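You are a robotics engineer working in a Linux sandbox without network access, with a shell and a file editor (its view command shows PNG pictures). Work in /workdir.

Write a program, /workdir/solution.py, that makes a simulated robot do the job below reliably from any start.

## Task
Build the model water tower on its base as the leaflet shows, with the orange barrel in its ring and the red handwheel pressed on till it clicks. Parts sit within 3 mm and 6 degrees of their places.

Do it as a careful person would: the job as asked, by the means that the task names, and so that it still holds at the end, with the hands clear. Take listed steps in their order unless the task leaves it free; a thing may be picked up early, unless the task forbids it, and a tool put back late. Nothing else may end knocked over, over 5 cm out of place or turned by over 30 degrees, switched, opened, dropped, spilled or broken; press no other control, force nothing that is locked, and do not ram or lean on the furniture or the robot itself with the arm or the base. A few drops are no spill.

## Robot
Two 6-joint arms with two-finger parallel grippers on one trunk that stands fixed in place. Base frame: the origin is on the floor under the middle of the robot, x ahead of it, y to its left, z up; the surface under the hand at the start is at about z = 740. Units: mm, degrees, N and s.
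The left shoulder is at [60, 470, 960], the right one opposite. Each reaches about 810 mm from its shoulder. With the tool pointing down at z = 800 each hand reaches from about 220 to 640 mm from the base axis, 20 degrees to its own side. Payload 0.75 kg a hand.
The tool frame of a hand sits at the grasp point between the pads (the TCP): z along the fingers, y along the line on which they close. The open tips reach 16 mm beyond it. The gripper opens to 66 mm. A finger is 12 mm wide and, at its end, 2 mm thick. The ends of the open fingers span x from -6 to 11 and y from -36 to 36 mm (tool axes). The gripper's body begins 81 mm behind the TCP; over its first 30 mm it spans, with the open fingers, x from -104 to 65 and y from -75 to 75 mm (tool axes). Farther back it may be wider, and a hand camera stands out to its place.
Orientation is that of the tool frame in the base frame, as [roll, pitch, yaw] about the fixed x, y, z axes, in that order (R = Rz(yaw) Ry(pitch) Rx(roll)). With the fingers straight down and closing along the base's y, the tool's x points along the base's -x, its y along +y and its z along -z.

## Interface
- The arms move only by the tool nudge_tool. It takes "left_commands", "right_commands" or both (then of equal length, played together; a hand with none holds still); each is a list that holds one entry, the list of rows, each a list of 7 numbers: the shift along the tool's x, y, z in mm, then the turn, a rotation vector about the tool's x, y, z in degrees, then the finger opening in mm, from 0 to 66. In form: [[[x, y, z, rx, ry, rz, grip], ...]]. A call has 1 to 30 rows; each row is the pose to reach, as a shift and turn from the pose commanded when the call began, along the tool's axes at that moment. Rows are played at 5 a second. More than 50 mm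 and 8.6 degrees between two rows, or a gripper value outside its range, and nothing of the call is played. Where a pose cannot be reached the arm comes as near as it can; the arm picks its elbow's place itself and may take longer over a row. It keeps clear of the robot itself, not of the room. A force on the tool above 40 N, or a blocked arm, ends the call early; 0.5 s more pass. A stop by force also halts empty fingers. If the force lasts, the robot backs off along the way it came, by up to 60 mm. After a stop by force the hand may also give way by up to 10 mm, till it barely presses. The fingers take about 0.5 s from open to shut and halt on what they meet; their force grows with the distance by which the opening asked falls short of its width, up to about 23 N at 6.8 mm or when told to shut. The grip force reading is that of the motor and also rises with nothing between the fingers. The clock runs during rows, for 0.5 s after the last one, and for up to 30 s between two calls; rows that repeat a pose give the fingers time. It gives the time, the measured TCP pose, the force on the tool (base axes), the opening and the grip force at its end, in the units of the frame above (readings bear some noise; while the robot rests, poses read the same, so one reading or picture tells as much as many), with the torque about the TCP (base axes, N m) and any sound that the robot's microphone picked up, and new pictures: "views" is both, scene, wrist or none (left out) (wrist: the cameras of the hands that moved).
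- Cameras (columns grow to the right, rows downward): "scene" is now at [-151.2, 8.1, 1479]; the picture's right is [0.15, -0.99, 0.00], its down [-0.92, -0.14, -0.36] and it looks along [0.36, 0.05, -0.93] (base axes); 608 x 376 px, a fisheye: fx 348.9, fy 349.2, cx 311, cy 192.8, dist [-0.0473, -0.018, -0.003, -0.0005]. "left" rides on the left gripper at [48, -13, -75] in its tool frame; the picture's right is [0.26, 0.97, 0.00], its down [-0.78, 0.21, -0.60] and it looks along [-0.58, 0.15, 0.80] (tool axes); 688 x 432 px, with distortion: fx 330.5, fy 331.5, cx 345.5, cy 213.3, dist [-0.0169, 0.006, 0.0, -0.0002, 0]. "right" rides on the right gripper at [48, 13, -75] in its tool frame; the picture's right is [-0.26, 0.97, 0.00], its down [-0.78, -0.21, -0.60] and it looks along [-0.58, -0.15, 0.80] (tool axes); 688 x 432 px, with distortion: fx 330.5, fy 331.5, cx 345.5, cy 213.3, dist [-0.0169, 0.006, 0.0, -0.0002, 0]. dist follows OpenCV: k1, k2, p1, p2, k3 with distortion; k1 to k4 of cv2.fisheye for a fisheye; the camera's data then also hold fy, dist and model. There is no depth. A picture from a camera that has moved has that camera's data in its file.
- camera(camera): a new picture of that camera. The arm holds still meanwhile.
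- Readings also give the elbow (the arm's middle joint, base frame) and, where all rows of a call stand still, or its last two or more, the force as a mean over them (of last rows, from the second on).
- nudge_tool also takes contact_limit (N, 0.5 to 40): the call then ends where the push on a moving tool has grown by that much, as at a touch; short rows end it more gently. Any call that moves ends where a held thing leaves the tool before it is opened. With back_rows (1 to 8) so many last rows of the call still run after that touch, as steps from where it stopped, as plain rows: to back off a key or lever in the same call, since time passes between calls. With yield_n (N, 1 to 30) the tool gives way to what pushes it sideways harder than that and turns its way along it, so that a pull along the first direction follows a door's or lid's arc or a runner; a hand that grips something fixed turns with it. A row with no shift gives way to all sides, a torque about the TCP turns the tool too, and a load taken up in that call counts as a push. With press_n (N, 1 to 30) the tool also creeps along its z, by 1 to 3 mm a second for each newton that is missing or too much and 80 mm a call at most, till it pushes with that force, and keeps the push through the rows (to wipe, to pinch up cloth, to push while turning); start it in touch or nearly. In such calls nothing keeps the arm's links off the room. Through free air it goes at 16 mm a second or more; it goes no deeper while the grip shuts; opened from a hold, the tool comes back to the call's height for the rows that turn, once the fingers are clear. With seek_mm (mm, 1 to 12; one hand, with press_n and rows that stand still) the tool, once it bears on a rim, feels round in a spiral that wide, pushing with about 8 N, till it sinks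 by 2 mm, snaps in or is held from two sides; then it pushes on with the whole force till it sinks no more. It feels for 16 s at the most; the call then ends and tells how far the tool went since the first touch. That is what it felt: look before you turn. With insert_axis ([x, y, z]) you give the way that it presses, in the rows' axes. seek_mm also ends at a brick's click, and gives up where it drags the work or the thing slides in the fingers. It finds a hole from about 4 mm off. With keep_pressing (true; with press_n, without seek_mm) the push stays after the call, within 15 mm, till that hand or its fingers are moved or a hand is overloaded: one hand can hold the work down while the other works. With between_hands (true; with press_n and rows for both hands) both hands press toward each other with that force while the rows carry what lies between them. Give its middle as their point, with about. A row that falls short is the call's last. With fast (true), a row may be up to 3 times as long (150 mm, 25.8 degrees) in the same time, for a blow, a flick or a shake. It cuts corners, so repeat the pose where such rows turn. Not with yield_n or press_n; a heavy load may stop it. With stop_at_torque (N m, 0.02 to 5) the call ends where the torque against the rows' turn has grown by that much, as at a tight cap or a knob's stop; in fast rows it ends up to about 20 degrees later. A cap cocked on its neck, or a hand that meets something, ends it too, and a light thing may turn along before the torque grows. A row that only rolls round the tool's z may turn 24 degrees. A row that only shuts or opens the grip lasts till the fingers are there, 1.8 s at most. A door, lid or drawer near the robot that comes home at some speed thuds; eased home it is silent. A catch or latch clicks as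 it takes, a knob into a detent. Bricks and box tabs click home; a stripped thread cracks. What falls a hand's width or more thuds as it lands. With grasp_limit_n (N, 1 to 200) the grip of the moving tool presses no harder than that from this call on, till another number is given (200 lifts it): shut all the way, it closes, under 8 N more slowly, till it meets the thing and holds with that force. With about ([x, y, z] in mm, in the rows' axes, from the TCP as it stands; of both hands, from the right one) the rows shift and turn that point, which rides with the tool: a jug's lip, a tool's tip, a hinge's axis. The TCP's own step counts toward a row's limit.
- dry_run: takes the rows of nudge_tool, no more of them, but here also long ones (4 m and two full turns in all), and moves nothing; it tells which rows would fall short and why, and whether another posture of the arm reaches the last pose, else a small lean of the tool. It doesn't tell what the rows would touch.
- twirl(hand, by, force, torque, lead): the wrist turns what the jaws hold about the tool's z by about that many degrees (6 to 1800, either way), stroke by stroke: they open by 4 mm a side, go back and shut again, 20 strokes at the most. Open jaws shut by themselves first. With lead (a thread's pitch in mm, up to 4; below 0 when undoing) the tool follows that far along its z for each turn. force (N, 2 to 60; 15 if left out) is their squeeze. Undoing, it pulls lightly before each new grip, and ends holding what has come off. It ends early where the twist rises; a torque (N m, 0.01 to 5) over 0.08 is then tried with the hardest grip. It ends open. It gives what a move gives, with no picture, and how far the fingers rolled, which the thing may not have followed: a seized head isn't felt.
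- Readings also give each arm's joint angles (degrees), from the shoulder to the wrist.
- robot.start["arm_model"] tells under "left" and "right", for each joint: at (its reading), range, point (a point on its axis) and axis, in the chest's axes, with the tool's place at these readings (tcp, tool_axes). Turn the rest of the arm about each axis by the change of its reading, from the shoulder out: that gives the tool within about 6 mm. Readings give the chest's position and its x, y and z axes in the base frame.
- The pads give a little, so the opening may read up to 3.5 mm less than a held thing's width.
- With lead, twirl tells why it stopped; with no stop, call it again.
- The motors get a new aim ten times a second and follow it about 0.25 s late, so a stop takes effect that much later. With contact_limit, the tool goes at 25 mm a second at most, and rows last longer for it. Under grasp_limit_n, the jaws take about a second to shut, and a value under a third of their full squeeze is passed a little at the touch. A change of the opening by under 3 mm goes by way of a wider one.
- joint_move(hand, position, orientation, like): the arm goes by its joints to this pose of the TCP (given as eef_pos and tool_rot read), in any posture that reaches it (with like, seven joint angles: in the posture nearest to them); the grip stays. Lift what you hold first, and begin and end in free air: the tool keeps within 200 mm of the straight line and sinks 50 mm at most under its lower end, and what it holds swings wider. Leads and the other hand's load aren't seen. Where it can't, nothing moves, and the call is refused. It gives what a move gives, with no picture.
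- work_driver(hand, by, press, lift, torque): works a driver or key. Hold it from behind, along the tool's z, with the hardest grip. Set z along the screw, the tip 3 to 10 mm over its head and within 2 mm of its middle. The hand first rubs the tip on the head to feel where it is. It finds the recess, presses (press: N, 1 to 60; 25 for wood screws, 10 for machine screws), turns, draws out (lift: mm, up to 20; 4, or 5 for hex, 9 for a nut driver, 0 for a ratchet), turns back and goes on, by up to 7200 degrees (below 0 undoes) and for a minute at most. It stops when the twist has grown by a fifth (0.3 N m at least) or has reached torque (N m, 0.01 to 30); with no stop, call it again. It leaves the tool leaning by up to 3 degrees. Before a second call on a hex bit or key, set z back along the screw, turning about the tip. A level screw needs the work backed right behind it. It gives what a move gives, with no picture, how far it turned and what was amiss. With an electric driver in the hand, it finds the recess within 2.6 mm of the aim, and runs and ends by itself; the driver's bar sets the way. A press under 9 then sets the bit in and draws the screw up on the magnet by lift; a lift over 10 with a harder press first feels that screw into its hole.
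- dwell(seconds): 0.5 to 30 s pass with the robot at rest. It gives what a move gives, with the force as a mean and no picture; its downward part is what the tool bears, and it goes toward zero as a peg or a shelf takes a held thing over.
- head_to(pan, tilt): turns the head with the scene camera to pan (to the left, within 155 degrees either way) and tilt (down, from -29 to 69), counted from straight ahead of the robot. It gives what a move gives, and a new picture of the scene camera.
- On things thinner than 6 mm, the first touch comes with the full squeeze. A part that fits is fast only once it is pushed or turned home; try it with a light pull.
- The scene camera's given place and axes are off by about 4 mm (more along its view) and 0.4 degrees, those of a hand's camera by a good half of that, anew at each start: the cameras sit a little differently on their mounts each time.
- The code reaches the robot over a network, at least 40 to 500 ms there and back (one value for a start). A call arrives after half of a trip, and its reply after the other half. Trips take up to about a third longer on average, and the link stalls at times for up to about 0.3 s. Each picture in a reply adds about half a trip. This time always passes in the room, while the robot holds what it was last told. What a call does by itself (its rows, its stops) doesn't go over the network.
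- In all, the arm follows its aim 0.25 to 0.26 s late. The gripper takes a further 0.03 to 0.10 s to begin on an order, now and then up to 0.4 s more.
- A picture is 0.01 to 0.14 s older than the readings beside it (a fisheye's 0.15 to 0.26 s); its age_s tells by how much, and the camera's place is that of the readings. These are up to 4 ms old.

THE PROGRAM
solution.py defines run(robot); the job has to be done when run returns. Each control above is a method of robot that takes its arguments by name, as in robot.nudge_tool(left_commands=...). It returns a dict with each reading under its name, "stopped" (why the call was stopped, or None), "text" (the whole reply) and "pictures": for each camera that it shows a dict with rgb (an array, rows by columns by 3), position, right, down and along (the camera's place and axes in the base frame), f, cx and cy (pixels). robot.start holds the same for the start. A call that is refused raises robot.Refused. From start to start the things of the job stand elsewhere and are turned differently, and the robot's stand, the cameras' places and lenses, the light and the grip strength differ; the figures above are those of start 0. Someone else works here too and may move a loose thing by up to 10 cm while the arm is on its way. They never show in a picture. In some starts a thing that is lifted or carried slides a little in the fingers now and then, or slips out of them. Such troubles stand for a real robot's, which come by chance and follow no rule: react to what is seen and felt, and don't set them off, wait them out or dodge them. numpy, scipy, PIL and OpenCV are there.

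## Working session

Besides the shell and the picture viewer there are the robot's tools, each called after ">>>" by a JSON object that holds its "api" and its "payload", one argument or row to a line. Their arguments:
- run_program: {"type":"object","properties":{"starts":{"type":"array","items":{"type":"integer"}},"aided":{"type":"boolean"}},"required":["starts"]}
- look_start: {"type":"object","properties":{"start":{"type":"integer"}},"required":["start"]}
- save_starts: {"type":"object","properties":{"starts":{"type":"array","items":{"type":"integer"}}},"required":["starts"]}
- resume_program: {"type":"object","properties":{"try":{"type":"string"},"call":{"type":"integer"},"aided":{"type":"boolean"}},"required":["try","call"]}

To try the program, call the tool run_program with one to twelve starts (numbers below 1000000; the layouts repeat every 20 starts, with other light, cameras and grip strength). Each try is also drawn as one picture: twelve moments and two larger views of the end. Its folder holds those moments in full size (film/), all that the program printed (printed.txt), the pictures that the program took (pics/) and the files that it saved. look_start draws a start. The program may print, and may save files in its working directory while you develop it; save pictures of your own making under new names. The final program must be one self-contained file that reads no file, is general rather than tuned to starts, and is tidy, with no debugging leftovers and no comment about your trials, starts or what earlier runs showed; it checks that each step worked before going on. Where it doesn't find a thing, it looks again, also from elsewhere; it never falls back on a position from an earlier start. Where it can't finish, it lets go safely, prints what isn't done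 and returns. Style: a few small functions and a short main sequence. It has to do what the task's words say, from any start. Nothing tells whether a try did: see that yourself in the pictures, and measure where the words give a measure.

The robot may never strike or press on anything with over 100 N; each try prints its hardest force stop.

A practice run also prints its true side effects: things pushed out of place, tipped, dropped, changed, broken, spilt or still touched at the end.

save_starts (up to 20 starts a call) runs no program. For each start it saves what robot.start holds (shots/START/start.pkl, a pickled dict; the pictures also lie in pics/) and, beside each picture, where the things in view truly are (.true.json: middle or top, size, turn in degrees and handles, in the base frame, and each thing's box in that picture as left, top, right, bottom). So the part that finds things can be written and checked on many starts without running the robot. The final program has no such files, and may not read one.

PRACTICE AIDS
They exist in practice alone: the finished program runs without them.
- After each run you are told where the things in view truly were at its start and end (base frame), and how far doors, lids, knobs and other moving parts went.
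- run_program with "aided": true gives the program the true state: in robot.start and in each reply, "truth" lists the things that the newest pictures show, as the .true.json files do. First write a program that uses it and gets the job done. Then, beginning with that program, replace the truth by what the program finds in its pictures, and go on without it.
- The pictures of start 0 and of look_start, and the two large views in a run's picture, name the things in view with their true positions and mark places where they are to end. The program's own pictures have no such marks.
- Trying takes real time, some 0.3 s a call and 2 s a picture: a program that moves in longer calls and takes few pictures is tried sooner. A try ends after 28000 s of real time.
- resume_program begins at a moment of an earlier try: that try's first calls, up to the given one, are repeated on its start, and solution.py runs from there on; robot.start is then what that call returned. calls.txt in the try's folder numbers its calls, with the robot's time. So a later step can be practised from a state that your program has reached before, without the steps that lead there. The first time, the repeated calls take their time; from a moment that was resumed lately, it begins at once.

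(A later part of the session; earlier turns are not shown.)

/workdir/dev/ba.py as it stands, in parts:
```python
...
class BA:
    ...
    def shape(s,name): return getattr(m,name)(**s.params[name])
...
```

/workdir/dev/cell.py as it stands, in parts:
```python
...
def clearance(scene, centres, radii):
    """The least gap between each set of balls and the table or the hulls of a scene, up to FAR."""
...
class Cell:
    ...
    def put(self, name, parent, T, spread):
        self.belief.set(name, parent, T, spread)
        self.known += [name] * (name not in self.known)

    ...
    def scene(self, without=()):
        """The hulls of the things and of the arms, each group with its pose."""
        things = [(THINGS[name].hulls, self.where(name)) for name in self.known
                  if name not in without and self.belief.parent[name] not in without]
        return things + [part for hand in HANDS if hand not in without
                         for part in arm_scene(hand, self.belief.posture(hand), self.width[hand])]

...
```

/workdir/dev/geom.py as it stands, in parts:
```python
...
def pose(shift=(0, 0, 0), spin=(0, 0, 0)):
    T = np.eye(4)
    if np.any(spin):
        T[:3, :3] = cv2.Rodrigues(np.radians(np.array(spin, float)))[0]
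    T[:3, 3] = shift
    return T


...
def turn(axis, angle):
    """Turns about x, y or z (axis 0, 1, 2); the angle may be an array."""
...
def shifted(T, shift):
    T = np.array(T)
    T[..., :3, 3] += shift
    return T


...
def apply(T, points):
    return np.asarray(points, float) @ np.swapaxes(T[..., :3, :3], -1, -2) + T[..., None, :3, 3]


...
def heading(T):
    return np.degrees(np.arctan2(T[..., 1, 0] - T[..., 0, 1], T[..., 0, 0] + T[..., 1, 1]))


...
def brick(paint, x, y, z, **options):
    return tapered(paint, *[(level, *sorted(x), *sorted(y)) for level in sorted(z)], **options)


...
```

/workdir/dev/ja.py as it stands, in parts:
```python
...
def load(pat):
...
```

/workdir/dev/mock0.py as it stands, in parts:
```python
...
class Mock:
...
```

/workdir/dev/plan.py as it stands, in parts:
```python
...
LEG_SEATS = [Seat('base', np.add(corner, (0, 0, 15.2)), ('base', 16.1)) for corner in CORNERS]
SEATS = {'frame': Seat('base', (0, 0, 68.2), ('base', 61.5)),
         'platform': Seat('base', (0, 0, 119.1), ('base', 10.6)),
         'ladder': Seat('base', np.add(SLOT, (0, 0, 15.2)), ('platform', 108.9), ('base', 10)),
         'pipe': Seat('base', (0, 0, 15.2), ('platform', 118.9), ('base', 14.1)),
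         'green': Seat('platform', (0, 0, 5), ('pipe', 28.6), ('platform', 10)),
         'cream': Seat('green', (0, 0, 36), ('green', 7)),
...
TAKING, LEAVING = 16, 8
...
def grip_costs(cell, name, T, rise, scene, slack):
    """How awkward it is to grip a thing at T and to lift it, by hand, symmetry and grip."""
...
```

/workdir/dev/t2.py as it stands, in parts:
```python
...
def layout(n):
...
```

```bash
cd /workdir/dev; cat act.py main1.py dbg.py t2.py mock0.py mk.py ov.py
```

```text
from plan import *


# ---------------------------------------------------------------- picking up and putting down

IN_HAND = [1.0, 0.4, 1.0, 1.2, 2.5, 1.2]
PINCH = pose((FINGER_MIDDLE, 0, 10))
NUDGED = [0.7, 0.7, 0.05, 0.03, 0.03, 0.5]


class Lost(Trouble):
    """A thing isn't where it was."""


def look(cell, hand, *names):
    view = cell.picture(hand)
    return [cell.measure(view, name) for name in names]


def edge_points(cell, name, T=None):
    return apply(cell.where(name) if T is None else T, thinned(THINGS[name].shape.points, 12))


def go_and_see(cell, hand, points, scene=None, **options):
    """Brings an empty hand to where its camera sees the points. Gives the line of sight."""
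    q = viewpoint(cell, hand, points, cell.scene([hand]) if scene is None else scene, **options)
    if q is not None:
        cell.make_room(hand, q[None])
        cell.set_grip(hand, OPEN)
        cell.travel(hand, q)
        return cell.where(hand + ' eye')[:3, :3] @ GAZE


def inspect(cell, hand, name, count=1, distance=170):
    """Measures a thing from several sides."""
    sights = []
    for _ in range(count):
        points = edge_points(cell, name)
        sights.append(go_and_see(cell, hand, points, cell.scene(HANDS), distance=distance, elevation=55, unlike=sights,
                                 hiding=cell.scene([name, *HANDS])))
        if sights[-1] is None:
            return
        if look(cell, hand, name) == [False]:
            raise Lost(name)


def pick(cell, hand, name, grip, width, rise=30):
    """Grips a thing with the tool at the pose grip in its frame, and lifts it."""
    def tool(back):
        return cell.where(name) @ grip @ pose((0, 0, -back))

    cell.make_room(hand, cell.posture_for(hand, np.array([tool(BACK), tool(0), raised(tool(0), rise)])))
    cell.travel(hand, cell.posture_for(hand, tool(BACK)))
    for back in (18, 0):
        if look(cell, hand, name) == [False]:
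            raise Lost(name)
        cell.set_grip(hand, opening_for(width, TAKING))
        cell.slide(hand, tool(back), 8)
    cell.settle(hand, tool(0), (tool(0) @ PINCH)[:3, 3], 1.0)
    off = twist(inv(cell.where(hand)) @ tool(0))
    cell.set_grip(hand, 0)
    if not -5 < cell.width[hand] - width < 3:
        cell.set_grip(hand, opening_for(width, TAKING))
        cell.slide(hand, tool(BACK))
        raise Lost(name)
    held = moved(off * [1, 0, 1, 0, 1, 0]) @ inv(grip)
    cell.put(name, hand, held, scatter(IN_HAND, inv(held) @ PINCH))
    cell.slide(hand, raised(cell.where(hand), rise), 6, False)


def height_over(cell, name, target):
    return cell.where(name)[2, 3] - target[2, 3]


def sink(cell, hand, name, target, bottom):
    """Lowers the held part toward that height over its target. Gives the height at which it ends."""
    height, extra = height_over(cell, name, target), 0
    while height > bottom + 0.7 and extra < 16:
        goal = max(bottom, height - 12)
        cell.slide(hand, raised(target, goal - extra) @ inv(cell.belief.value[name]), 3, False)
        before, height = height, height_over(cell, name, target)
        extra = extra + 5 if before - height < 0.4 * (before - goal) else extra / 2
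    return height


def pass_gate(cell, hand, name, seat, symmetry, gate, bottom):
    """Lines the part up over one gate, watched by both hands, and lowers it through."""
    def target():
        return seat.where(cell) @ symmetry

    def tool(height):
        return raised(target(), height) @ inv(cell.belief.value[name])

    holder, level = gate
    for attempt in range(5):
        for height in (5, 2.5):
            for eye in (OTHER[hand], hand):
                look(cell, eye, holder, name)
            cell.slide(hand, tool(level + height), 4)
            cell.settle(hand, tool(level + height), raised(seat.where(cell), level)[:3, 3], 1.2 if height > 3 else 0.5)
        if sink(cell, hand, name, target(), level - 5) < level - 3.5:
            return sink(cell, hand, name, target(), bottom)
        cell.slide(hand, tool(level + 6), 4, False)
        cell.belief.loosen(name, scatter(IN_HAND, inv(cell.belief.value[name]) @ PINCH))
        cell.belief.loosen('base', NUDGED)
    raise Trouble(f'the {name} does not go in')


def release(cell, hand, name):
    cell.relax(hand)
    cell.set_grip(hand, opening_for(cell.width[hand] + 2, LEAVING))
    cell.slide(hand, cell.where(hand) @ pose((0, 0, -BACK)), 8, False)


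def watch(cell, hand, name, seat, symmetry, gate):
    """Brings the other hand to where it will see the part meet the gate."""
    watcher, target = OTHER[hand], seat.where(cell) @ symmetry
    tools = np.array([raised(target, height) for height in (gate[1] + 5, 0, seat.rise)]) @ inv(cell.belief.value[name])
    arms = [arm_scene(hand, q, cell.width[hand]) for q in cell.posture_for(hand, np.r_[tools, tools[1:2] @ pose((0, 0, -BACK))])]
    things = cell.scene(HANDS)
    part = [(THINGS[name].hulls, raised(target, height)) for height in (0, seat.rise)]
    foot = THINGS[name].shape.points[THINGS[name].shape.points[:, 2] < 12]
    points = apply(raised(seat.where(cell), gate[1] + 5), thinned(foot, 12))
    go_and_see(cell, watcher, points, things + part + sum(arms, []), distance=150, elevation=30, hiding=things + arms[0])


def place(cell, hand, name, seat, symmetry):
    cell.belief.loosen('base', NUDGED)
    watch(cell, hand, name, seat, symmetry, seat.gates[0])
    look(cell, OTHER[hand], 'base')
    cell.travel(hand, cell.posture_for(hand, raised(seat.where(cell) @ symmetry, seat.rise) @ inv(cell.belief.value[name])))
    for gate, bottom in zip(seat.gates, [level + 6 for _, level in seat.gates[1:]] + [0]):
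        if gate is not seat.gates[0]:
            watch(cell, hand, name, seat, symmetry, gate)
        pass_gate(cell, hand, name, seat, symmetry, gate, bottom)
    cell.put(name, seat.holder, seat.place @ symmetry, [0.3, 0.3, 2, 1, 1, 1])
    release(cell, hand, name)
    cell.belief.loosen('base', NUDGED)
    look(cell, OTHER[hand], 'base', name)


def transfer(cell, name, seat):
    thing = THINGS[name]
    scene = cell.scene([name, *HANDS])
    there = grip_costs(cell, name, seat.where(cell), seat.rise, scene, LEAVING)
    for _ in range(2):
        here = grip_costs(cell, name, cell.where(name), 30, scene, TAKING)
        total = here.min(1) + there.min(1)
        side, index = np.unravel_index(total.argmin(), total.shape)
        if not np.isfinite(total.min()):
            raise Trouble(f'no grip for the {name}')
        if not _:
            inspect(cell, HANDS[side], name)
    grip, width = thing.grips[index]
    first, second = (thing.symmetries[costs[side, :, index].argmin()] for costs in (here, there))
    cell.belief.turn_frame(name, first)
    pick(cell, HANDS[side], name, grip, width)
    look(cell, HANDS[side], name)
    place(cell, HANDS[side], name, seat, second)
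import sys
sys.path.insert(0,'/workdir/dev')
import act,dbg,t2
from act import *
def run(robot,n=None,only=None):
    dbg.install(act,['inspect','pick','sink','pass_gate','release','watch','place','transfer'])
    cell=Cell(dbg.Counting(robot));ck=dbg.load(cell);done=ck['done'] if ck else []
    if not ck:
        n=min(range(20),key=lambda n:norm(t2.layout(n)['base'][:3,3]-t2.truth_poses(robot.start['truth'])['base'][0][:3,3]))
        P=t2.layout(n)
        for k,T in P.items():
            if k in RACK_PLACES: cell.put(k,'rack',RACK_PLACES[k],scatter([1,1,.1,2,2,2]))
            else: cell.put(k,None,T,[6,6,2,.4,.4,3] if k in('base','rack') else [6,6,4,6,6,.1 if THINGS[k].round else 4])
        for h in HANDS: cell.measure_mount(View(robot.start['pictures'][h],h+' eye'),h);cell.restart(h)
        for h in HANDS: act.inspect(cell,h,'base',3,220);cell.park(h)
        act.inspect(cell,'left','rack',2,220)
        dbg.save(cell,'survey',done=done)
    try:
        for name,seat in [*zip(LEGS,LEG_SEATS),*SEATS.items()][:only]:
            if name in done: continue
            for i in range(3):
                try: act.transfer(cell,name,seat);break
                except Lost:
                    cell.robot.dwell(seconds=2);tp=t2.truth_poses(cell.robot.head_to(pan=0,tilt=48)['truth']);dbg.log('LOST',name,tp.get(name,[np.eye(4)])[0][:3,3])
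                    if name in tp and name not in RACK_PLACES: cell.put(name,None,tp[name][0],[6,6,4,6,6,.1 if THINGS[name].round else 4])
            done.append(name);cell.take(cell.robot.dwell(seconds=.5));dbg.truth_check(cell,'base',name);dbg.save(cell,name,done=done)
    except Trouble as e: print('trouble',e)
    print('done',done)
"""Development harness: logs, overlay pictures, checkpoints. install(module) patches the module's classes."""
import os,sys,pickle,time,json,glob,traceback
import numpy as np,cv2
from numpy.linalg import inv,norm
np.set_printoptions(precision=1,suppress=True,linewidth=220)
cv2.setNumThreads(1)
S=dict(n=0,depth=0,cell=None,calls=0,truth={},M=None,last=None)
LOG=None
def log(*a):
    global LOG
    if LOG is None: LOG=open('log.txt','w')
    c=S['cell'];print(f"{c.reply['time_s'] if c else 0:6.1f} #{S['calls']}",' '*S['depth'],*a,file=LOG,flush=True)
def short(x):
    if isinstance(x,(str,int)): return str(x)
    if isinstance(x,float): return f'{x:.1f}'
    if isinstance(x,(list,tuple)) and len(x)<5: return '['+' '.join(map(short,x))+']'
    return '' if x is not None else 'None'
def trace(M,name,owner=None):
    f=getattr(owner or M,name,None)
    if f is None: return
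    def g(*a,**k):
        log(name,*[short(x) for x in a if short(x)]);S['depth']+=1
        try:
            r=f(*a,**k)
            if short(r) not in('','None'): log('->',short(r))
            return r
        except Exception as e:
            if S['last'] is not e: log('!!',type(e).__name__,e)
            S['last']=e;raise
        finally: S['depth']-=1
    setattr(owner or M,name,g)
class Counting:
    def __init__(s,r): s.r=r;s.start=r.start;s.Refused=r.Refused
    def __getattr__(s,k):
        f=getattr(s.r,k)
        def g(**kw):
            S['calls']+=1;r=f(**kw)
            if r.get('pictures'): S['pics']=r['pictures']
            if 'truth' in r: S['truth_now']=r['truth']
            if 'sound' in r or any(w in r.get('text','') for w in('click','thud','crack','heard')): log('SOUND',r.get('sound'),[l for l in r['text'].splitlines() if any(w in l for w in('click','thud','crack','heard'))])
            return r
        return g
def install(M,traced=()):
    S['M']=M;C=M.Cell;pic,meas,slide,take=C.picture,C.measure,C.slide,C.take
    os.makedirs('ov',exist_ok=True)
    def take2(s,r): S['cell']=s;take(s,r)
    def picture(s,cam):
        v=pic(s,cam);S['n']=S['calls'];v.tag=f"{S['calls']:03d}_{cam}";v.ov=[]
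        pickle.dump(dict(belief=s.belief,known=s.known,width=s.width,pic=dict(S['pics'][cam],rgb=cv2.imencode('.png',v.rgb)[1])),open(f'ov/{v.tag}.pkl','wb'));return v
    fitf=M.Cell.measure.__globals__['fit']
    def fit2(*a,**k): r=fitf(*a,**k);S['fit']=r;return r
    M.Cell.measure.__globals__['fit']=fit2
    def measure(s,v,name,*a,**k):
        prior=s.belief.between(v.eye,name);sd=np.sqrt(np.diag(s.belief.doubt(v.eye,name)[0]));t=time.process_time();r=meas(s,v,name,*a,**k);T,info,m,n=S['fit'][:4]
        d=M.twist(inv(prior)@T)
        log(f"see {getattr(v,'tag','')} {name} {r} m{m:.2f} n{n} d{d} sd{sd} {S.pop('note','')}")
        if hasattr(v,'ov'):
            v.ov.append((name,prior,T,r));pickle.dump(v.ov,open(f'ov/{v.tag}.fit','wb'))
        return r
    def slide2(s,hand,T,*a,**k):
        T0=s.where(hand);slide(s,hand,T,*a,**k);T1=s.where(hand)
        log(f"slide {hand} by {T[:3,3]-T0[:3,3]} miss {T1[:3,3]-T[:3,3]} {M.twist(T1@inv(T))[3:]} F{np.array(s.reply[hand+'_contact_force'])} w{s.width[hand]}")
    play=C.play;J=open('joints.pkl','wb')
    def play2(s,hand,commands,**k):
        c0,q0=s.command[hand].copy(),s.belief.joints[hand].copy()
        try: play(s,hand,commands,**k)
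        finally:
            pickle.dump(dict(n=S['calls'],hand=hand,c0=c0,q0=q0,cs=np.array(commands),q=s.belief.joints[hand],W=np.r_[s.reply[hand+'_contact_force'],s.reply.get(hand+'_torque',[0,0,0])],held=s.held(hand),side=s.side[hand].copy(),trim=s.trim[hand].copy(),stack=[f.name for f in traceback.extract_stack() if f.name not in('g',)][-5:]),J);J.flush()
    C.play=play2
    C.take,C.picture,C.measure,C.slide=take2,picture,measure,slide2
    for n in('travel','park','set_grip','relax','restart'): trace(M,n,C)
    for n in traced: trace(M,n)
def save(cell,tag,**extra):
    st={k:v for k,v in cell.__dict__.items() if k not in('robot','reply')}
    pickle.dump(dict(state=st,tag=tag,calls=S['calls'],t=cell.reply['time_s'],pos=cell.reply['left_eef_pos']+cell.reply['right_eef_pos'],**extra),open(f"ck_{S['calls']:03d}_{tag.replace(' ','')}.pkl",'wb'));log('CHECKPOINT',tag,S['calls'])
def load(cell):
    r=cell.reply
    if r['time_s']==0: return None
    pos=np.array(list(r['left_eef_pos'])+list(r['right_eef_pos']));best=None
    for f in sorted(glob.glob('/workdir/runs/*/ck_*.pkl'))[::-1]:
        d=pickle.load(open(f,'rb'));e=norm(np.array(d['pos'])-pos)+abs(d['t']-r['time_s'])*.05
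        if best is None or e<best[0]-1e-6: best=(e,f,d)
    e,f,d=best;cell.__dict__.update(d['state']);cell.take(r);S['calls']=d['calls'];log('RESUMED',f,round(e,2));return d
def truth_check(cell,*names):
    from data10 import truth_poses
    M=S['M'];tp=truth_poses(S.get('truth_now',[]))
    for n in names:
        if n in tp: log('truth',n,tp[n][0][:3,3],round(M.heading(tp[n][0])),tp[n][1],'belief',cell.where(n)[:3,3],round(M.heading(cell.where(n))),round(M.tilt(cell.where(n)),1))
import json,time,sys
from plan import *
from data10 import truth_poses
from mock0 import Mock
np.set_printoptions(precision=1,suppress=True,linewidth=220)
def layout(n):
    P={}
    for c in('left','right','scene'):
        tp=truth_poses(json.load(open(f'/workdir/shots/{n}/pics/000_{c}.true.json'))['things'])
        if 'leg 4' not in tp: tp={k:v for k,v in tp.items() if not k.startswith('leg')}
        P.update({k:v[0] for k,v in tp.items()})
    if 'rack' not in P and 'pipe' in P: P['rack']=pose([P['pipe'][0,3],P['pipe'][1,3]-60,740],[0,0,heading(P['pipe'])+90])
    if 'rack' in P: P.update({k:P['rack']@T for k,T in RACK_PLACES.items()})
    P.setdefault('leaflet',pose((721,-20,740),(0,0,-89)))
    return P
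if __name__=='__main__':
  for n in range(20):
    c=Cell(Mock(n));P=layout(n)
    for k,T in P.items(): c.put(k,None,T,[1]*6)
    out=[]
    for name,seat in [*zip(LEGS,LEG_SEATS),*SEATS.items()]:
        if name[:3] not in sys.argv[1:]: c.put(name,seat.holder,seat.place,[1]*6);continue
        if name not in P: out.append(f'{name}:?');c.put(name,seat.holder,seat.place,[1]*6);continue
        sc=c.scene([name,*HANDS]);a=grip_costs(c,name,c.where(name),30,sc,TAKING).min(1);b=grip_costs(c,name,seat.where(c),seat.rise,sc,LEAVING).min(1)
        t=a+b;h,g=np.unravel_index(t.argmin(),t.shape);G=THINGS[name].grips[g][0]
        out.append(f'{name[:3]}:'+(f'{"LR"[h]}{t.min():.1f}/{180-tilt(G):.0f}' if np.isfinite(t.min()) else f'--({a.min():.1f},{b[0].min():.1f},{b[1].min():.1f})'))
        c.put(name,seat.holder,seat.place,[1]*6)
    print(n,P['base'][:2,3].astype(int),int(heading(P['base'])),*out)
import sys,pickle,json,copy
sys.path.insert(0,'/workdir/dev')
from arm import *
class Refused(Exception): pass
class Mock:
    Refused=Refused
    def __init__(s,n):
        s.start=pickle.load(open(f'/workdir/shots/{n}/start.pkl','rb'));s.truth=json.load(open(f'/workdir/shots/{n}/pics/000_scene.true.json'))['things'];s.start['truth']=s.truth
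        s.pics=dict(s.start['pictures']);s.t=0;s.calls=0;s.npics=0;s.g={h:66 for h in HANDS}
        s.cmd={h:pose(s.start[h+'_eef_pos'],Rotation.from_euler('xyz',s.start[h+'_tool_rot'],True).as_rotvec(True)) for h in HANDS}
        s.q={h:inverse(h,s.cmd[h]) for h in HANDS}
    def to(s,h,T):
        s.cmd[h]=T;q=inverse(h,T);assert np.isfinite(q).all();m,w=friction_band(h,q);s.q[h]=np.clip(s.q[h],q+m-w,q+m+w)
    def reply(s,cams=()):
        s.calls+=1;s.npics+=len(cams);r=dict(time_s=s.t,stopped=None,text='',truth=s.truth,pictures={c:s.pics[c] for c in cams})
        for h in HANDS:
            T=forward(h,s.q[h]);r[h+'_eef_pos']=T[:3,3].round(1).tolist();r[h+'_tool_rot']=Rotation.from_matrix(T[:3,:3]).as_euler('xyz',True).round(1).tolist();r[h+'_gripper_width']=s.g[h];r[h+'_contact_force']=[0,0,0]
        return r
    def joint_move(s,hand,position,orientation,**k): s.to(hand,pose(position,Rotation.from_euler('xyz',orientation,True).as_rotvec(True)));s.t+=1;return s.reply()
    def nudge_tool(s,views=None,**k):
        json.dumps(k)
        for h in HANDS:
            if h+'_commands' in k:
                rows=k[h+'_commands'][0];assert 1<=len(rows)<=30;T0=s.cmd[h]
                for r in rows:
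                    T=T0@moved(r[:6]);d=twist(inv(s.cmd[h])@T);assert norm(d[:3])<50 and norm(d[3:])<8.6 and 0<=r[6]<=66,d;s.to(h,T);s.grip(h,r[6])
                s.t+=.2*len(rows)+.7;cam=h
        return s.reply([cam] if views else [])
    def grip(s,h,g): s.g[h]=g
    def head_to(s,pan,tilt): return s.reply(['scene'])
    def dwell(s,seconds): s.t+=seconds;return s.reply()
    def camera(s,camera): s.npics+=1;return dict(pictures={camera:s.pics[camera]},text='')
# dry run on the kinematic mock, with perfect sight
import sys,os,time
sys.path.insert(0,'/workdir/dev');os.makedirs('/tmp/mk',exist_ok=True);os.chdir('/tmp/mk')
import cell,main1,mock0,numpy as np
from cell import *
def fit(view,shape,prior,spread,screens=(),**k):
    n=len(visible(view,shape,prior,screens));return prior,np.eye(6)*10,.6,n
cell.fit=fit
import dbg
def grip(s,h,g):
    c=dbg.S['cell'];s.g[h]=g if g else s.w
mock0.Mock.grip=grip
import act
p=act.pick
def pick(c,h,name,g,w,*a): m.w=w;return p(c,h,name,g,w,*a)
act.pick=pick
m=mock0.Mock(int(sys.argv[1]));t=time.time();main1.run(m);print('cpu',round(time.time()-t),'sim',round(m.t),'calls',m.calls,'pics',m.npics)
# usage: ov.py rundir cols size tag... : overlays (yellow: fit, magenta: rejected fit, with 'p' suffix also the prior in cyan; 'f' suffix full frame)
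import sys,pickle,glob,os
sys.path.insert(0,'/workdir/dev')
from tools import loadpic,sheet
from cell import *
run=glob.glob(f'/workdir/runs/{sys.argv[1]}*')[0];cols,size=int(sys.argv[2]),int(sys.argv[3]);ims=[]
for tag in sys.argv[4:]:
    opt=tag.lstrip('0123456789');n=int(tag[:len(tag)-len(opt)]);f=glob.glob(f'{run}/ov/{n:03d}_*.pkl')[0];cam=f.split('_')[-1][:-4]
    P=pickle.load(open(f,'rb'));v=View(dict(P['pic'],rgb=cv2.imdecode(P['pic']['rgb'],1)))
    items=pickle.load(open(f[:-3]+'fit','rb')) if os.path.exists(f[:-3]+'fit') else [];pts=[]
    for name,prior,T,r in items:
        s=THINGS[name].shape
        for TT,col in [(T,(255,255,0) if r else (255,0,255))]+[(prior,(0,255,255))]*('p' in opt):
            i=visible(v,s,TT,(),900)
            if len(i) and 'n' not in opt: pts.append((v.project(apply(TT,s.points[i])),col))
            elif len(i): pts.append((v.project(apply(TT,s.points[i])),None))
    A=np.vstack([p for p,_ in (pts[-1:] if 'l' in opt else pts)]) if pts and 'f' not in opt else np.array([[0,0],v.size-1.])
    box=np.r_[np.maximum(A.min(0)-20,0),np.minimum(A.max(0)+20,v.size)].astype(int);z=size/max(box[2:]-box[:2])
    im=cv2.resize(v.rgb[box[1]:box[3],box[0]:box[2],::-1],None,fx=z,fy=z,interpolation=cv2.INTER_CUBIC)
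    im=np.clip(255*(im/255.)**.75,0,255).astype(np.uint8)
    for p,col in pts:
        for x,y in ((p-box[:2]+.5)*z-.5).round().astype(int):
            if col and 0<=x<im.shape[1] and 0<=y<im.shape[0]: im[y:y+1+(z>1.5),x:x+1+(z>1.5)]=col
    if cam!='scene': im=im[::-1,::-1].copy()
    cv2.putText(im,f'{n} {cam}',(4,16),0,.55,(0,255,255),2);ims.append(im)
sheet(ims,cols)
```

>>> {"api": "look_start", "payload": {
  "start": 1
}}

```text
time_s: 0.0
left_eef_pos: [322.6, 721.6, 1039.5]
left_tool_rot: [-178.5, -1.5, -180.0]
left_contact_force: [0.6, 0.4, -0.2]
left_torque: [-0.02, 0.04, -0.03]
left_gripper_width: 65.9
left_gripper_force: 0.1
left_joint angles: [-43.8, 2.4, 0.0, 91.1, 0.0, 88.7, -43.8]
left_elbow: [112.1, 519.9, 1257.1]
right_eef_pos: [333.8, -116.4, 995.4]
right_tool_rot: [-179.5, -0.4, -180.0]
right_contact_force: [0.2, 0.2, 0.2]
right_torque: [0.01, -0.01, 0.0]
right_gripper_width: 65.9
right_gripper_force: 0.0
right_joint angles: [52.2, 18.4, 0.0, 77.4, 0.1, 84.8, 52.1]
right_elbow: [152.9, -350.1, 1226.1]
chest position: [0.1, 0.1, 959.9]
chest axes: [[1.0, 0.0, 0.0], [0.0, 1.0, 0.0], [0.0, 0.0, 1.0]]
head pan, tilt: [-7.8, 35.4]
pictures: runs/017_start1/pics/000_scene.png, runs/017_start1/pics/000_right.png, runs/017_start1/pics/000_left.png
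```

```bash
cd /workdir/dev; cat tools.py data10.py; python3 -c "
import json
d=json.load(open('/workdir/shots/1/pics/000_scene.true.json'))
for t in d['things']: print({k:v for k,v in t.items() if k!='box'})
"; ls /workdir/runs/014_start16; ls /workdir/runs/014_start16/film | head -20
```

```text
import sys,json,pickle,glob
sys.path.insert(0,'/workdir/dev')
from vis import *
import kin
np.set_printoptions(precision=2,suppress=True,linewidth=200)
def loadpic(f):
    f=f.replace('.png','');d=json.load(open(f+'.json'));d['rgb']=cv2.imread(f+'.png')[:,:,::-1].copy();return d
def draw(view,items,zoom=3,box=None,size=None,flip=True,screens=(),gain=1.0):
    pts=[]
    for shape,T in items:
        i=visible(view,shape,T,screens,3000)
        if len(i): pts.append(view.project(apply(T,shape.points[i])))
    P=np.vstack(pts) if pts else np.array([[0,0],view.size-1.])
    if box is None: box=np.r_[np.maximum(P.min(0)-15,0),np.minimum(P.max(0)+15,view.size)].astype(int)
    box=np.array(box)
    if size: zoom=size/max(box[2:]-box[:2])
    im=cv2.resize(np.clip(view.rgb[box[1]:box[3],box[0]:box[2],::-1]*float(gain),0,255).astype(np.uint8),None,fx=zoom,fy=zoom,interpolation=cv2.INTER_CUBIC)
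    for p in ((P-box[:2]+.5)*zoom-.5).round().astype(int):
        if 0<=p[0]<im.shape[1]-1 and 0<=p[1]<im.shape[0]-1: im[p[1]:p[1]+2,p[0]:p[0]+2]=(255,255,0) if pts else 0
    return im[::-1,::-1].copy() if flip else im
def sheet(ims,cols,out='/workdir/dev/v/a.png'):
    H=max(i.shape[0] for i in ims);W=max(i.shape[1] for i in ims)
    ims=[cv2.copyMakeBorder(i,0,H-i.shape[0],0,W-i.shape[1],0) for i in ims]
    while len(ims)%cols: ims.append(ims[0]*0)
    cv2.imwrite(out,np.vstack([np.hstack(ims[i:i+cols]) for i in range(0,len(ims),cols)]))
def tune(build,params,free,obs,rounds=3,spread=np.diag([3,3,3,2,2,2.])**2,quiet=False):
    """obs: list of [view,T,screens]; refines params and poses together"""
    params=dict(params)
    for rd in range(rounds):
        S=build(**params);dP=[]
        for k in free:
            S2=build(**dict(params,**{k:params[k]+.05}))
            a=np.concatenate([s.start for s in S2.solids]);b=np.concatenate([s.end for s in S2.solids])
            dP.append((a[S.edge]*(1-S.share)+b[S.edge]*S.share-S.points)/.05 if len(a)==sum(len(s.start) for s in S.solids) else 0*S.points)
        dP=np.stack(dP,-1);H=np.eye(len(free))*10;g=np.zeros(len(free));ms=[]
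        for o in obs:
            v,T,scr=o[:3];i=visible(v,S,T,scr,1500)
            if len(i)<20: continue
            o[1],_,m=refine(v,S,i,T,inv(spread),T,(1.6,1.1));ms.append(m)
            px,n,J,br=outline(v,S,i,o[1]);w=1.6 if rd<rounds-3 else 1.0
            off,cl=edge_peaks(v,px,n,br,5);pull=(cl*np.exp(-.5*(off/w)**2))**2;pull/=pull.sum(1)[:,None]+.08
            W=pull.sum(1);Wr=(pull*off).sum(1);Jp=np.einsum('nj,njk->nk',J[:,:3],dP[i])
            A=J.T@(J*W[:,None])+inv(spread)*.1;B=J.T@(Jp*W[:,None]);K=np.linalg.solve(A,B)
            H+=Jp.T@(Jp*W[:,None])-B.T@K;g+=Jp.T@Wr-K.T@(J.T@Wr)
        for k,d in zip(free,np.linalg.solve(H,g)): params[k]+=np.clip(d*1.3,-.5,.5)
    if not quiet: print('match',np.mean(ms).round(3),len(ms),{k:round(float(params[k]),2) for k in free})
    return params
from tools import *
from belief import *
import models as m
NAMES={'tower base':'base','girder board':'rack','grey brace frame':'frame','tower platform':'platform','blue standpipe':'pipe','yellow model ladder':'ladder','green tank section':'green','cream tank section':'cream','red tank roof':'roof','red handwheel':'wheel','orange model barrel':'barrel','water tower leaflet':'leaflet','tank board':'board'}
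def truth_poses(truth):
    out={};legs=[]
    for t in truth:
        name=NAMES.get(t['name'],'leg' if t['name']=='tower leg' else None)
        if name is None: continue
        T=pose(t['centre'],[0,0,t['yaw']+(90 if name=='rack' else 0)])
        if name=='barrel' and t['tilt']>60: T=T@turn(0,90)
        T=T@pose([0,{'base':8,'platform':6.5}.get(name,0),-t['size'][2]/2])
        if name=='leg': legs.append((T,t['tilt']))
        else: out[name]=(T,t['tilt'])
    for i,l in enumerate(legs): out[f'leg {i+1}']=l
    return out
def load10(n):
    D=pickle.load(open(f'/workdir/runs/010_start{n}/log.pkl','rb'));b=D['belief']
    for h in HANDS: b.value[h]=np.eye(4)
    for e in D['log']:
        e['view']=View(e['pic'])
        if e['h']=='scene': continue
        b.joints=dict(e['q']);e['C']=b.where(e['h']+' eye');e['tool']=b.where(e['h'])
        e['screens']=[(finger_hulls(66),inv(e['C'])@e['tool'],1.0)]
    P={}
    for t in D['truths']:
        tp=truth_poses(t)
        if 'leg 4' not in tp: tp={k:v for k,v in tp.items() if not k.startswith('leg')}
        P.update(tp)
    D['P']=P
    return D
{'name': 'tower base', 'centre': [531.0, 25.0, 759.0], 'size': [201.0, 147.0, 39.0], 'yaw': 3.0, 'tilt': 0, 'foot_top_z': [740.0, 779.0]}
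{'name': 'tower leg', 'centre': [580.0, 320.0, 805.0], 'size': [16.0, 16.0, 114.0], 'yaw': -90.0, 'tilt': 0, 'foot_top_z': [748.0, 862.0]}
{'name': 'tower leg', 'centre': [580.0, 267.0, 805.0], 'size': [16.0, 16.0, 114.0], 'yaw': -90.0, 'tilt': 0, 'foot_top_z': [748.0, 862.0]}
{'name': 'tower leg', 'centre': [580.0, 214.0, 805.0], 'size': [16.0, 16.0, 114.0], 'yaw': -90.0, 'tilt': 0, 'foot_top_z': [748.0, 862.0]}
{'name': 'tower leg', 'centre': [580.0, 161.0, 805.0], 'size': [16.0, 16.0, 114.0], 'yaw': -90.0, 'tilt': 0, 'foot_top_z': [748.0, 862.0]}
{'name': 'grey brace frame', 'centre': [582.0, -218.0, 762.0], 'size': [88.0, 88.0, 18.0], 'yaw': -56.0, 'tilt': 6, 'foot_top_z': [747.0, 777.0]}
{'name': 'tower platform', 'centre': [605.0, -383.0, 767.0], 'size': [104.0, 117.0, 22.0], 'yaw': 104.0, 'tilt': 0, 'foot_top_z': [756.0, 778.0]}
{'name': 'blue standpipe', 'centre': [505.0, 300.0, 816.0], 'size': [10.0, 10.0, 137.0], 'yaw': -90.0, 'tilt': 0, 'foot_top_z': [748.0, 885.0]}
{'name': 'yellow model ladder', 'centre': [509.0, 200.0, 815.0], 'size': [22.0, 4.0, 135.0], 'yaw': -90.0, 'tilt': 3, 'foot_top_z': [748.0, 883.0]}
{'name': 'green tank section', 'centre': [359.0, -245.0, 766.0], 'size': [56.0, 56.0, 43.0], 'yaw': -102.0, 'tilt': 10, 'foot_top_z': [739.0, 793.0]}
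{'name': 'cream tank section', 'centre': [476.0, -506.0, 761.0], 'size': [56.0, 56.0, 43.0], 'yaw': 106.0, 'tilt': 0, 'foot_top_z': [740.0, 783.0]}
{'name': 'red tank roof', 'centre': [364.0, -386.0, 766.0], 'size': [60.0, 60.0, 41.0], 'yaw': 63.0, 'tilt': 11, 'foot_top_z': [738.0, 794.0]}
{'name': 'orange model barrel', 'centre': [413.0, 421.0, 756.0], 'size': [22.0, 22.0, 32.0], 'yaw': 65.0, 'tilt': 0, 'foot_top_z': [740.0, 772.0]}
{'name': 'red handwheel', 'centre': [497.0, 398.0, 746.0], 'size': [28.0, 28.0, 12.0], 'yaw': 176.0, 'tilt': 0, 'foot_top_z': [740.0, 752.0]}
{'name': 'tank board', 'centre': [505.0, -310.0, 748.0], 'size': [280.0, 250.0, 16.0], 'yaw': -90.0, 'tilt': 0, 'foot_top_z': [740.0, 756.0]}
calls.txt
ck_020_survey.pkl
ck_093_leg1.pkl
ck_135_leg2.pkl
ck_178_leg3.pkl
ck_221_leg4.pkl
ck_270_frame.pkl
ck_307_platform.pkl
ck_370_ladder.pkl
ck_434_pipe.pkl
ck_487_green.pkl
ck_524_cream.pkl
ck_565_roof.pkl
film
film.png
joints.pkl
log.txt
ov
pics
printed.txt
solution.py
00_0s.png
01_31s.png
02_80s.png
03_104s.png
04_131s.png
05_192s.png
06_240s.png
07_334s.png
08_420s.png
09_522s.png
10_725s.png
11_801s.png
```

View /workdir/runs/017_start1/pics/000_scene.png

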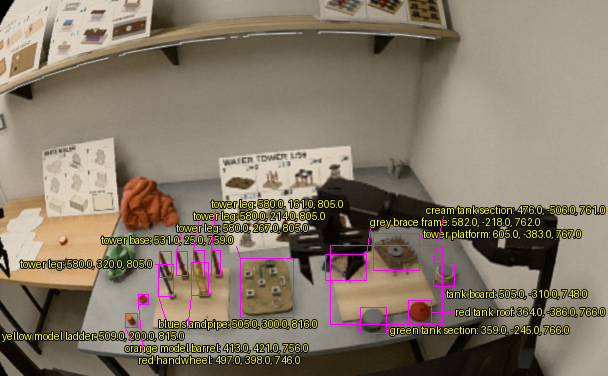

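View /workdir/runs/014_start16/film/11_801s.png

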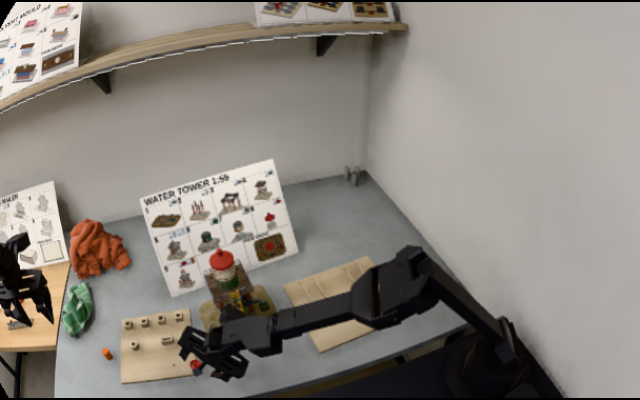

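```bash
cd /workdir/dev; sed -i "s/    P.setdefault('leaflet'/    P.pop('board',None);P.setdefault('leaflet'/" t2.py; cat > pl1.py <<'E'
import sys,time
from plan import *
import t2,mock0
np.set_printoptions(precision=1,suppress=True,linewidth=220)
STEPS=[*zip(LEGS,LEG_SEATS),*SEATS.items()]
def tower(B):
    P={'base':B}
    for name,seat in STEPS: P[name]=P[seat.holder]@seat.place
    return P
n=int(sys.argv[1]);c=Cell(mock0.Mock(n));P=t2.layout(n)
for k,T in P.items(): c.put(k,None,T,[1]*6)
W=tower(P['base'])
for i,(name,seat) in enumerate(STEPS):
    t=time.time();sc=[(THINGS[k].hulls,W[k]) for k in list(W)[:i+1]]+[(THINGS[k].hulls,P[k]) for k in('rack','leaflet')]
    b=grip_costs(c,name,W[name],seat.rise,sc,LEAVING);print(name,b.shape,np.isfinite(b).sum(),b.min((1,2)),round(time.time()-t,2))
E
OMP_NUM_THREADS=1 python3 pl1.py 1; python3 - <<'E'
import sys
sys.path.insert(0,'/workdir/dev')
import t2,json
from plan import *
for n in range(20):
    P=t2.layout(n);f=lambda k:(f"{P[k][0,3]:.0f},{P[k][1,3]:.0f}"+(f"/{heading(P[k]):.0f}" if k in('base','rack','leaflet') else '')) if k in P else '?'
    b=[t for c in('scene','left','right') for t in json.load(open(f'/workdir/shots/{n}/pics/000_{c}.true.json'))['things'] if t['name']=='tank board']
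    print(n,*[k[:3]+' '+f(k) for k in('base','rack','leaflet','wheel','barrel')],'board',[int(x) for x in b[0]['centre'][:2]]+[int(b[0]['yaw'])] if b else '')
E
```

```text
leg 1 (2, 4, 23) 54 [0.4 0.4] 0.01
leg 2 (2, 4, 23) 36 [0.2 1.8] 0.01
leg 3 (2, 4, 23) 6 [2.2 1.6] 0.0
leg 4 (2, 4, 23) 19 [0.5 inf] 0.01
frame (2, 8, 22) 34 [1.1 2.1] 0.01
platform (2, 1, 264) 81 [0.6 0.8] 0.03
ladder (2, 4, 46) 13 [inf 1.7] 0.02
pipe (2, 48, 23) 66 [1.3 1.6] 0.07
green (2, 24, 17) 91 [0.6 0.9] 0.07
cream (2, 24, 17) 142 [0.5 0.8] 0.05
roof (2, 24, 13) 79 [0.5 0.9] 0.03
wheel (2, 24, 15) 0 [inf inf] 0.02
barrel (2, 48, 23) 71 [0.7 0.7] 0.18
0 bas 414,-32/-164 rac 455,240/0 lea 721,-20/-89 whe 456,108 bar ? board [450, -289, -86]
1 bas 531,33/3 rac 505,240/0 lea 721,-20/-89 whe 497,398 bar 413,421 board [505, -310, -90]
2 bas 508,-97/-180 rac 455,167/1 lea 721,-20/-89 whe 296,42 bar 442,86 board [443, -373, -90]
3 bas 402,-78/-105 rac 405,190/0 lea 721,-20/-89 whe 526,202 bar 551,144 board [410, -362, -90]
4 bas 499,3/-8 rac 511,244/-3 lea 721,-20/-89 whe 399,133 bar 343,202 board [512, -311, -90]
5 bas 548,-47/170 rac 534,225/-6 lea 721,-20/-89 whe 507,398 bar 361,215 board [514, -298, -87]
6 bas 446,-17/-92 rac 405,240/0 lea 721,-20/-89 whe 430,120 bar 562,190 board [405, -310, -90]
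7 bas 543,-9/-87 rac 505,240/0 lea 721,-20/-89 whe 504,396 bar 419,76 board [495, -297, -91]
8 bas 484,7/20 rac 523,234/-2 lea 721,-20/-89 whe 462,417 bar 364,182 board [505, -310, -90]
9 bas 501,-28/-72 rac 480,254/-9 lea 721,-52/-89 whe 310,6 bar 506,244 board [455, -310, -90]
10 bas 465,-93/-89 rac 405,190/0 lea 721,-20/-89 whe 348,352 bar 535,58 board [405, -360, -90]
11 bas 547,-51/-175 rac 499,221/-2 lea 721,-20/-89 whe 360,1 bar 627,312 board [498, -308, -89]
12 bas 445,-8/45 rac 536,261/0 lea 721,-20/-89 whe 458,284 bar 535,258 board [493, -319, -87]
13 bas 340,-26/-180 rac 405,240/0 lea 682,73/-85 whe 325,90 bar 551,303 board 
14 bas 534,-27/-93 rac 527,244/-3 lea 721,-20/-89 whe 359,174 bar 554,133 board [508, -332, -86]
15 bas 460,-23/-97 rac 505,240/0 lea 721,-20/-89 whe 653,301 bar 392,130 board [505, -310, -90]
16 bas 514,0/-81 rac 455,244/-1 lea 721,-20/-89 whe 364,135 bar 438,394 board [460, -297, -84]
17 bas 547,-35/-178 rac 505,240/0 lea 721,-20/-89 whe ? bar 372,190 board [505, -310, -90]
18 bas 467,-50/1 rac 530,252/-7 lea 721,-20/-89 whe 483,140 bar 447,345 board [495, -316, -88]
19 bas 479,-2/-33 rac 455,240/0 lea 721,-20/-89 whe ? bar 608,271 board [455, -310, -90]
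```

```bash
cd /workdir/dev; cat > pl2.py <<'E'
import sys,time,json
from plan import *
import t2,mock0
np.set_printoptions(precision=1,suppress=True,linewidth=220)
STEPS=[*zip(LEGS,LEG_SEATS),*SEATS.items()]
def tower(B):
    P={'base':B}
    for name,seat in STEPS: P[name]=P[seat.holder]@seat.place
    return P
for n in map(int,sys.argv[1:]):
    c=Cell(mock0.Mock(n));P=t2.layout(n)
    P.setdefault('wheel',pose((450,400,740)));P.setdefault('barrel',pose((450,440,740)))
    for k,T in P.items(): c.put(k,None,T,[1]*6)
    bd=[t for cam in('scene','left','right') for t in json.load(open(f'/workdir/shots/{n}/pics/000_{cam}.true.json'))['things'] if t['name']=='tank board']
    board=[([brick('wood',(-140,140),(-125,125),(-8,8)).hull],pose(bd[0]['centre'],(0,0,bd[0]['yaw'])))] if bd else []
    here={name:grip_costs(c,name,P[name],30,[(THINGS[k].hulls,P[k]) for k in ['rack','leaflet']+[s for s,_ in STEPS[i+1:]] if k in P],TAKING).min(1) for i,(name,_) in enumerate(STEPS) if name in P}
    others=c.scene(['base',*HANDS])+board;hb=grip_costs(c,'base',P['base'],10,others,TAKING).min(1)
    rim=THINGS['base'].shape.solids[0].corners+[0,0,3]
    def total(B,best):
        W=tower(B);tot=0;txt=[]
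        for i in (11,6,12,3,0,1,2,7,4,5,8,9,10):
            name,seat=STEPS[i]
            if name not in here: continue
            sc=[(THINGS[k].hulls,W[k]) for k in list(W)[:i+1]]+[(THINGS[k].hulls,P[k]) for k in('rack','leaflet')]
            b=grip_costs(c,name,W[name],seat.rise,sc,LEAVING).min(1);d=(here[name]+b).min();r=here[name].min()+b.min()+3 if name not in RACK_PLACES else np.inf
            tot+=min(d,r)
            if r<d: txt.append(name[:3]+'~')
            if min(d,r)>4.5: txt.append(f'{name[:3]}{name[-1]}={min(d,r):.1f}')
            if tot>best: break
        return tot,txt
    out=[];t=time.time()
    small=[(dx,dy,a) for dx in(0,-22,-44) for dy in(0,-20,20,-40,40) for a in(0,-14,14,-27,27) if np.hypot(dx,dy)<46]
    large=[(dx,dy,a) for dx in(-40,-80,-120) for dy in(0,-30,30) for a in range(-180,180,20)]
    for group in([(0,0,0)],small,large):
        best=(99,None,[])
        for dx,dy,a in group:
            B=shifted(P['base']@turn(2,a),(dx,dy,0))
            if group!=[(0,0,0)]:
                if clearance(others,apply(B,rim),0)<2 or not np.isfinite((hb+grip_costs(c,'base',B,10,others,LEAVING).min(1)).min()): continue
            tot,txt=total(B,best[0])
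            if tot<best[0]: best=(tot,(dx,dy,a),txt)
        out.append(f'{best[0]:.0f} {best[1]} '+' '.join(best[2]))
    print(n,' | '.join(out),flush=True)
E
export OMP_NUM_THREADS=1; (python3 pl2.py 0 1 2 3 4 5 6 7 8 9 > /tmp/a.txt &  python3 pl2.py 10 11 12 13 14 15 16 17 18 19 > /tmp/b.txt; wait); cat /tmp/a.txt /tmp/b.txt
```

```text
Still running in the background as job /tmp/bash_jobs.1000/33b62a977270 (pid 4496).
```

```bash
cat /tmp/a.txt /tmp/b.txt
```

```text
0 12 (0, 0, 0)  | 10 (-22, 40, 27)  | 10 (-40, 30, 0) 
1 99 None  | 22 (-44, 0, -27) whe~ whel=5.9 pla~ | 11 (-120, -30, -140) 
2 99 None  | 20 (-22, 40, 27)  | 12 (-120, 30, -60) 
3 20 (0, 0, 0) whe~ whel=4.8 | 15 (-22, 40, 14) whe~ whel=4.8 | 13 (-120, 30, 20) whe~ whel=4.8
4 99 None  | 15 (-44, 0, -27)  | 10 (-120, 30, -160) 
5 99 None  | 99 None  | 14 (-120, 30, 20) 
6 17 (0, 0, 0) whe~ whel=5.0 | 15 (-44, 0, -14) whe~ whel=5.2 | 13 (-120, 30, 0) whe~ whel=5.1
7 99 None  | 19 (-44, 0, -27)  | 11 (-120, 30, -80) 
8 99 None  | 17 (-44, 0, 14)  | 12 (-120, 30, -140) 
10 99 None  | 16 (-22, 40, 14) whe~ | 13 (-120, 30, -140) 
11 99 None  | 25 (-44, 0, 27) pla~ | 13 (-120, 30, 100) 
12 18 (0, 0, 0) bar~ | 15 (-44, 0, 27) bar~ | 10 (-80, 30, 160) 
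13 99 None  | 13 (0, 0, -27) bar~ barl=4.5 | 11 (-40, 30, 100) 
14 99 None  | 19 (-44, 0, 14) whe~ | 12 (-120, 30, -80) 
15 19 (0, 0, 0) whe~ whel=4.7 | 15 (-22, 20, -27)  | 11 (-120, 30, -180) 
16 19 (0, 0, 0)  | 14 (-44, 0, 0)  | 10 (-120, 0, -60) 
17 99 None  | 21 (-44, 0, 27)  | 12 (-120, 30, 40) 
```

```bash
cd /workdir/dev; cat /tmp/a.txt /tmp/b.txt | grep -E '^(9|18|19) '; kill -- -$(cat /tmp/bash_jobs.1000/33b62a977270/pid) 2>/dev/null; OMP_NUM_THREADS=1 python3 tf1.py 010_start3 010_start13 007_start1 007_start12
```

```text
9 17 (0, 0, 0)  | 13 (-44, 0, 14)  | 9 (-120, 30, -20) 
18 99 None  | 17 (-22, 40, -27) whe~ whel=5.4 | 12 (-80, 30, -160) 
_start3 lea:MISS(55x45) bas:42x65(31x50) rac:45x73 pla:47x73 e15(23x39) fra:35x54 e21(28x30) gre:50x63 e14(45x49) roo:48x82 e20(45x59) cre:45x41 e16(31x49) whe:!31x51(58x68) bar:59x65(55x66) 13s
start13 lea:66x49(32x43) bas:46x65 rac:43x72 pla:45x69 e15 y179(23x48) fra:37x46(33x35) gre:50x66(40x57) roo:51x82 cre:MISS(35x58) whe:57x89(45x47) bar:45x70(50x61) 13s
_start1 lea:MISS(61x53) bas:40x65 e13(33x50) rac:44x64(25x43) pla:45x69(24x54) fra:MISS(29x46) gre:52x65 e12(41x51) roo:45x81(30x58) cre:34x64 e17(34x59) whe:48x82 e17(41x49) bar:69x51(49x53) 12s
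start12 lea:MISS(61x49) bas:37x67 rac:43x67 pla:45x65 e17 y91(24x53) fra:31x45(23x42) gre:54x61(38x52) roo:48x80(37x42) cre:42x37(37x40) whe:88x80(30x52) bar:70x83(41x43) 11s
```

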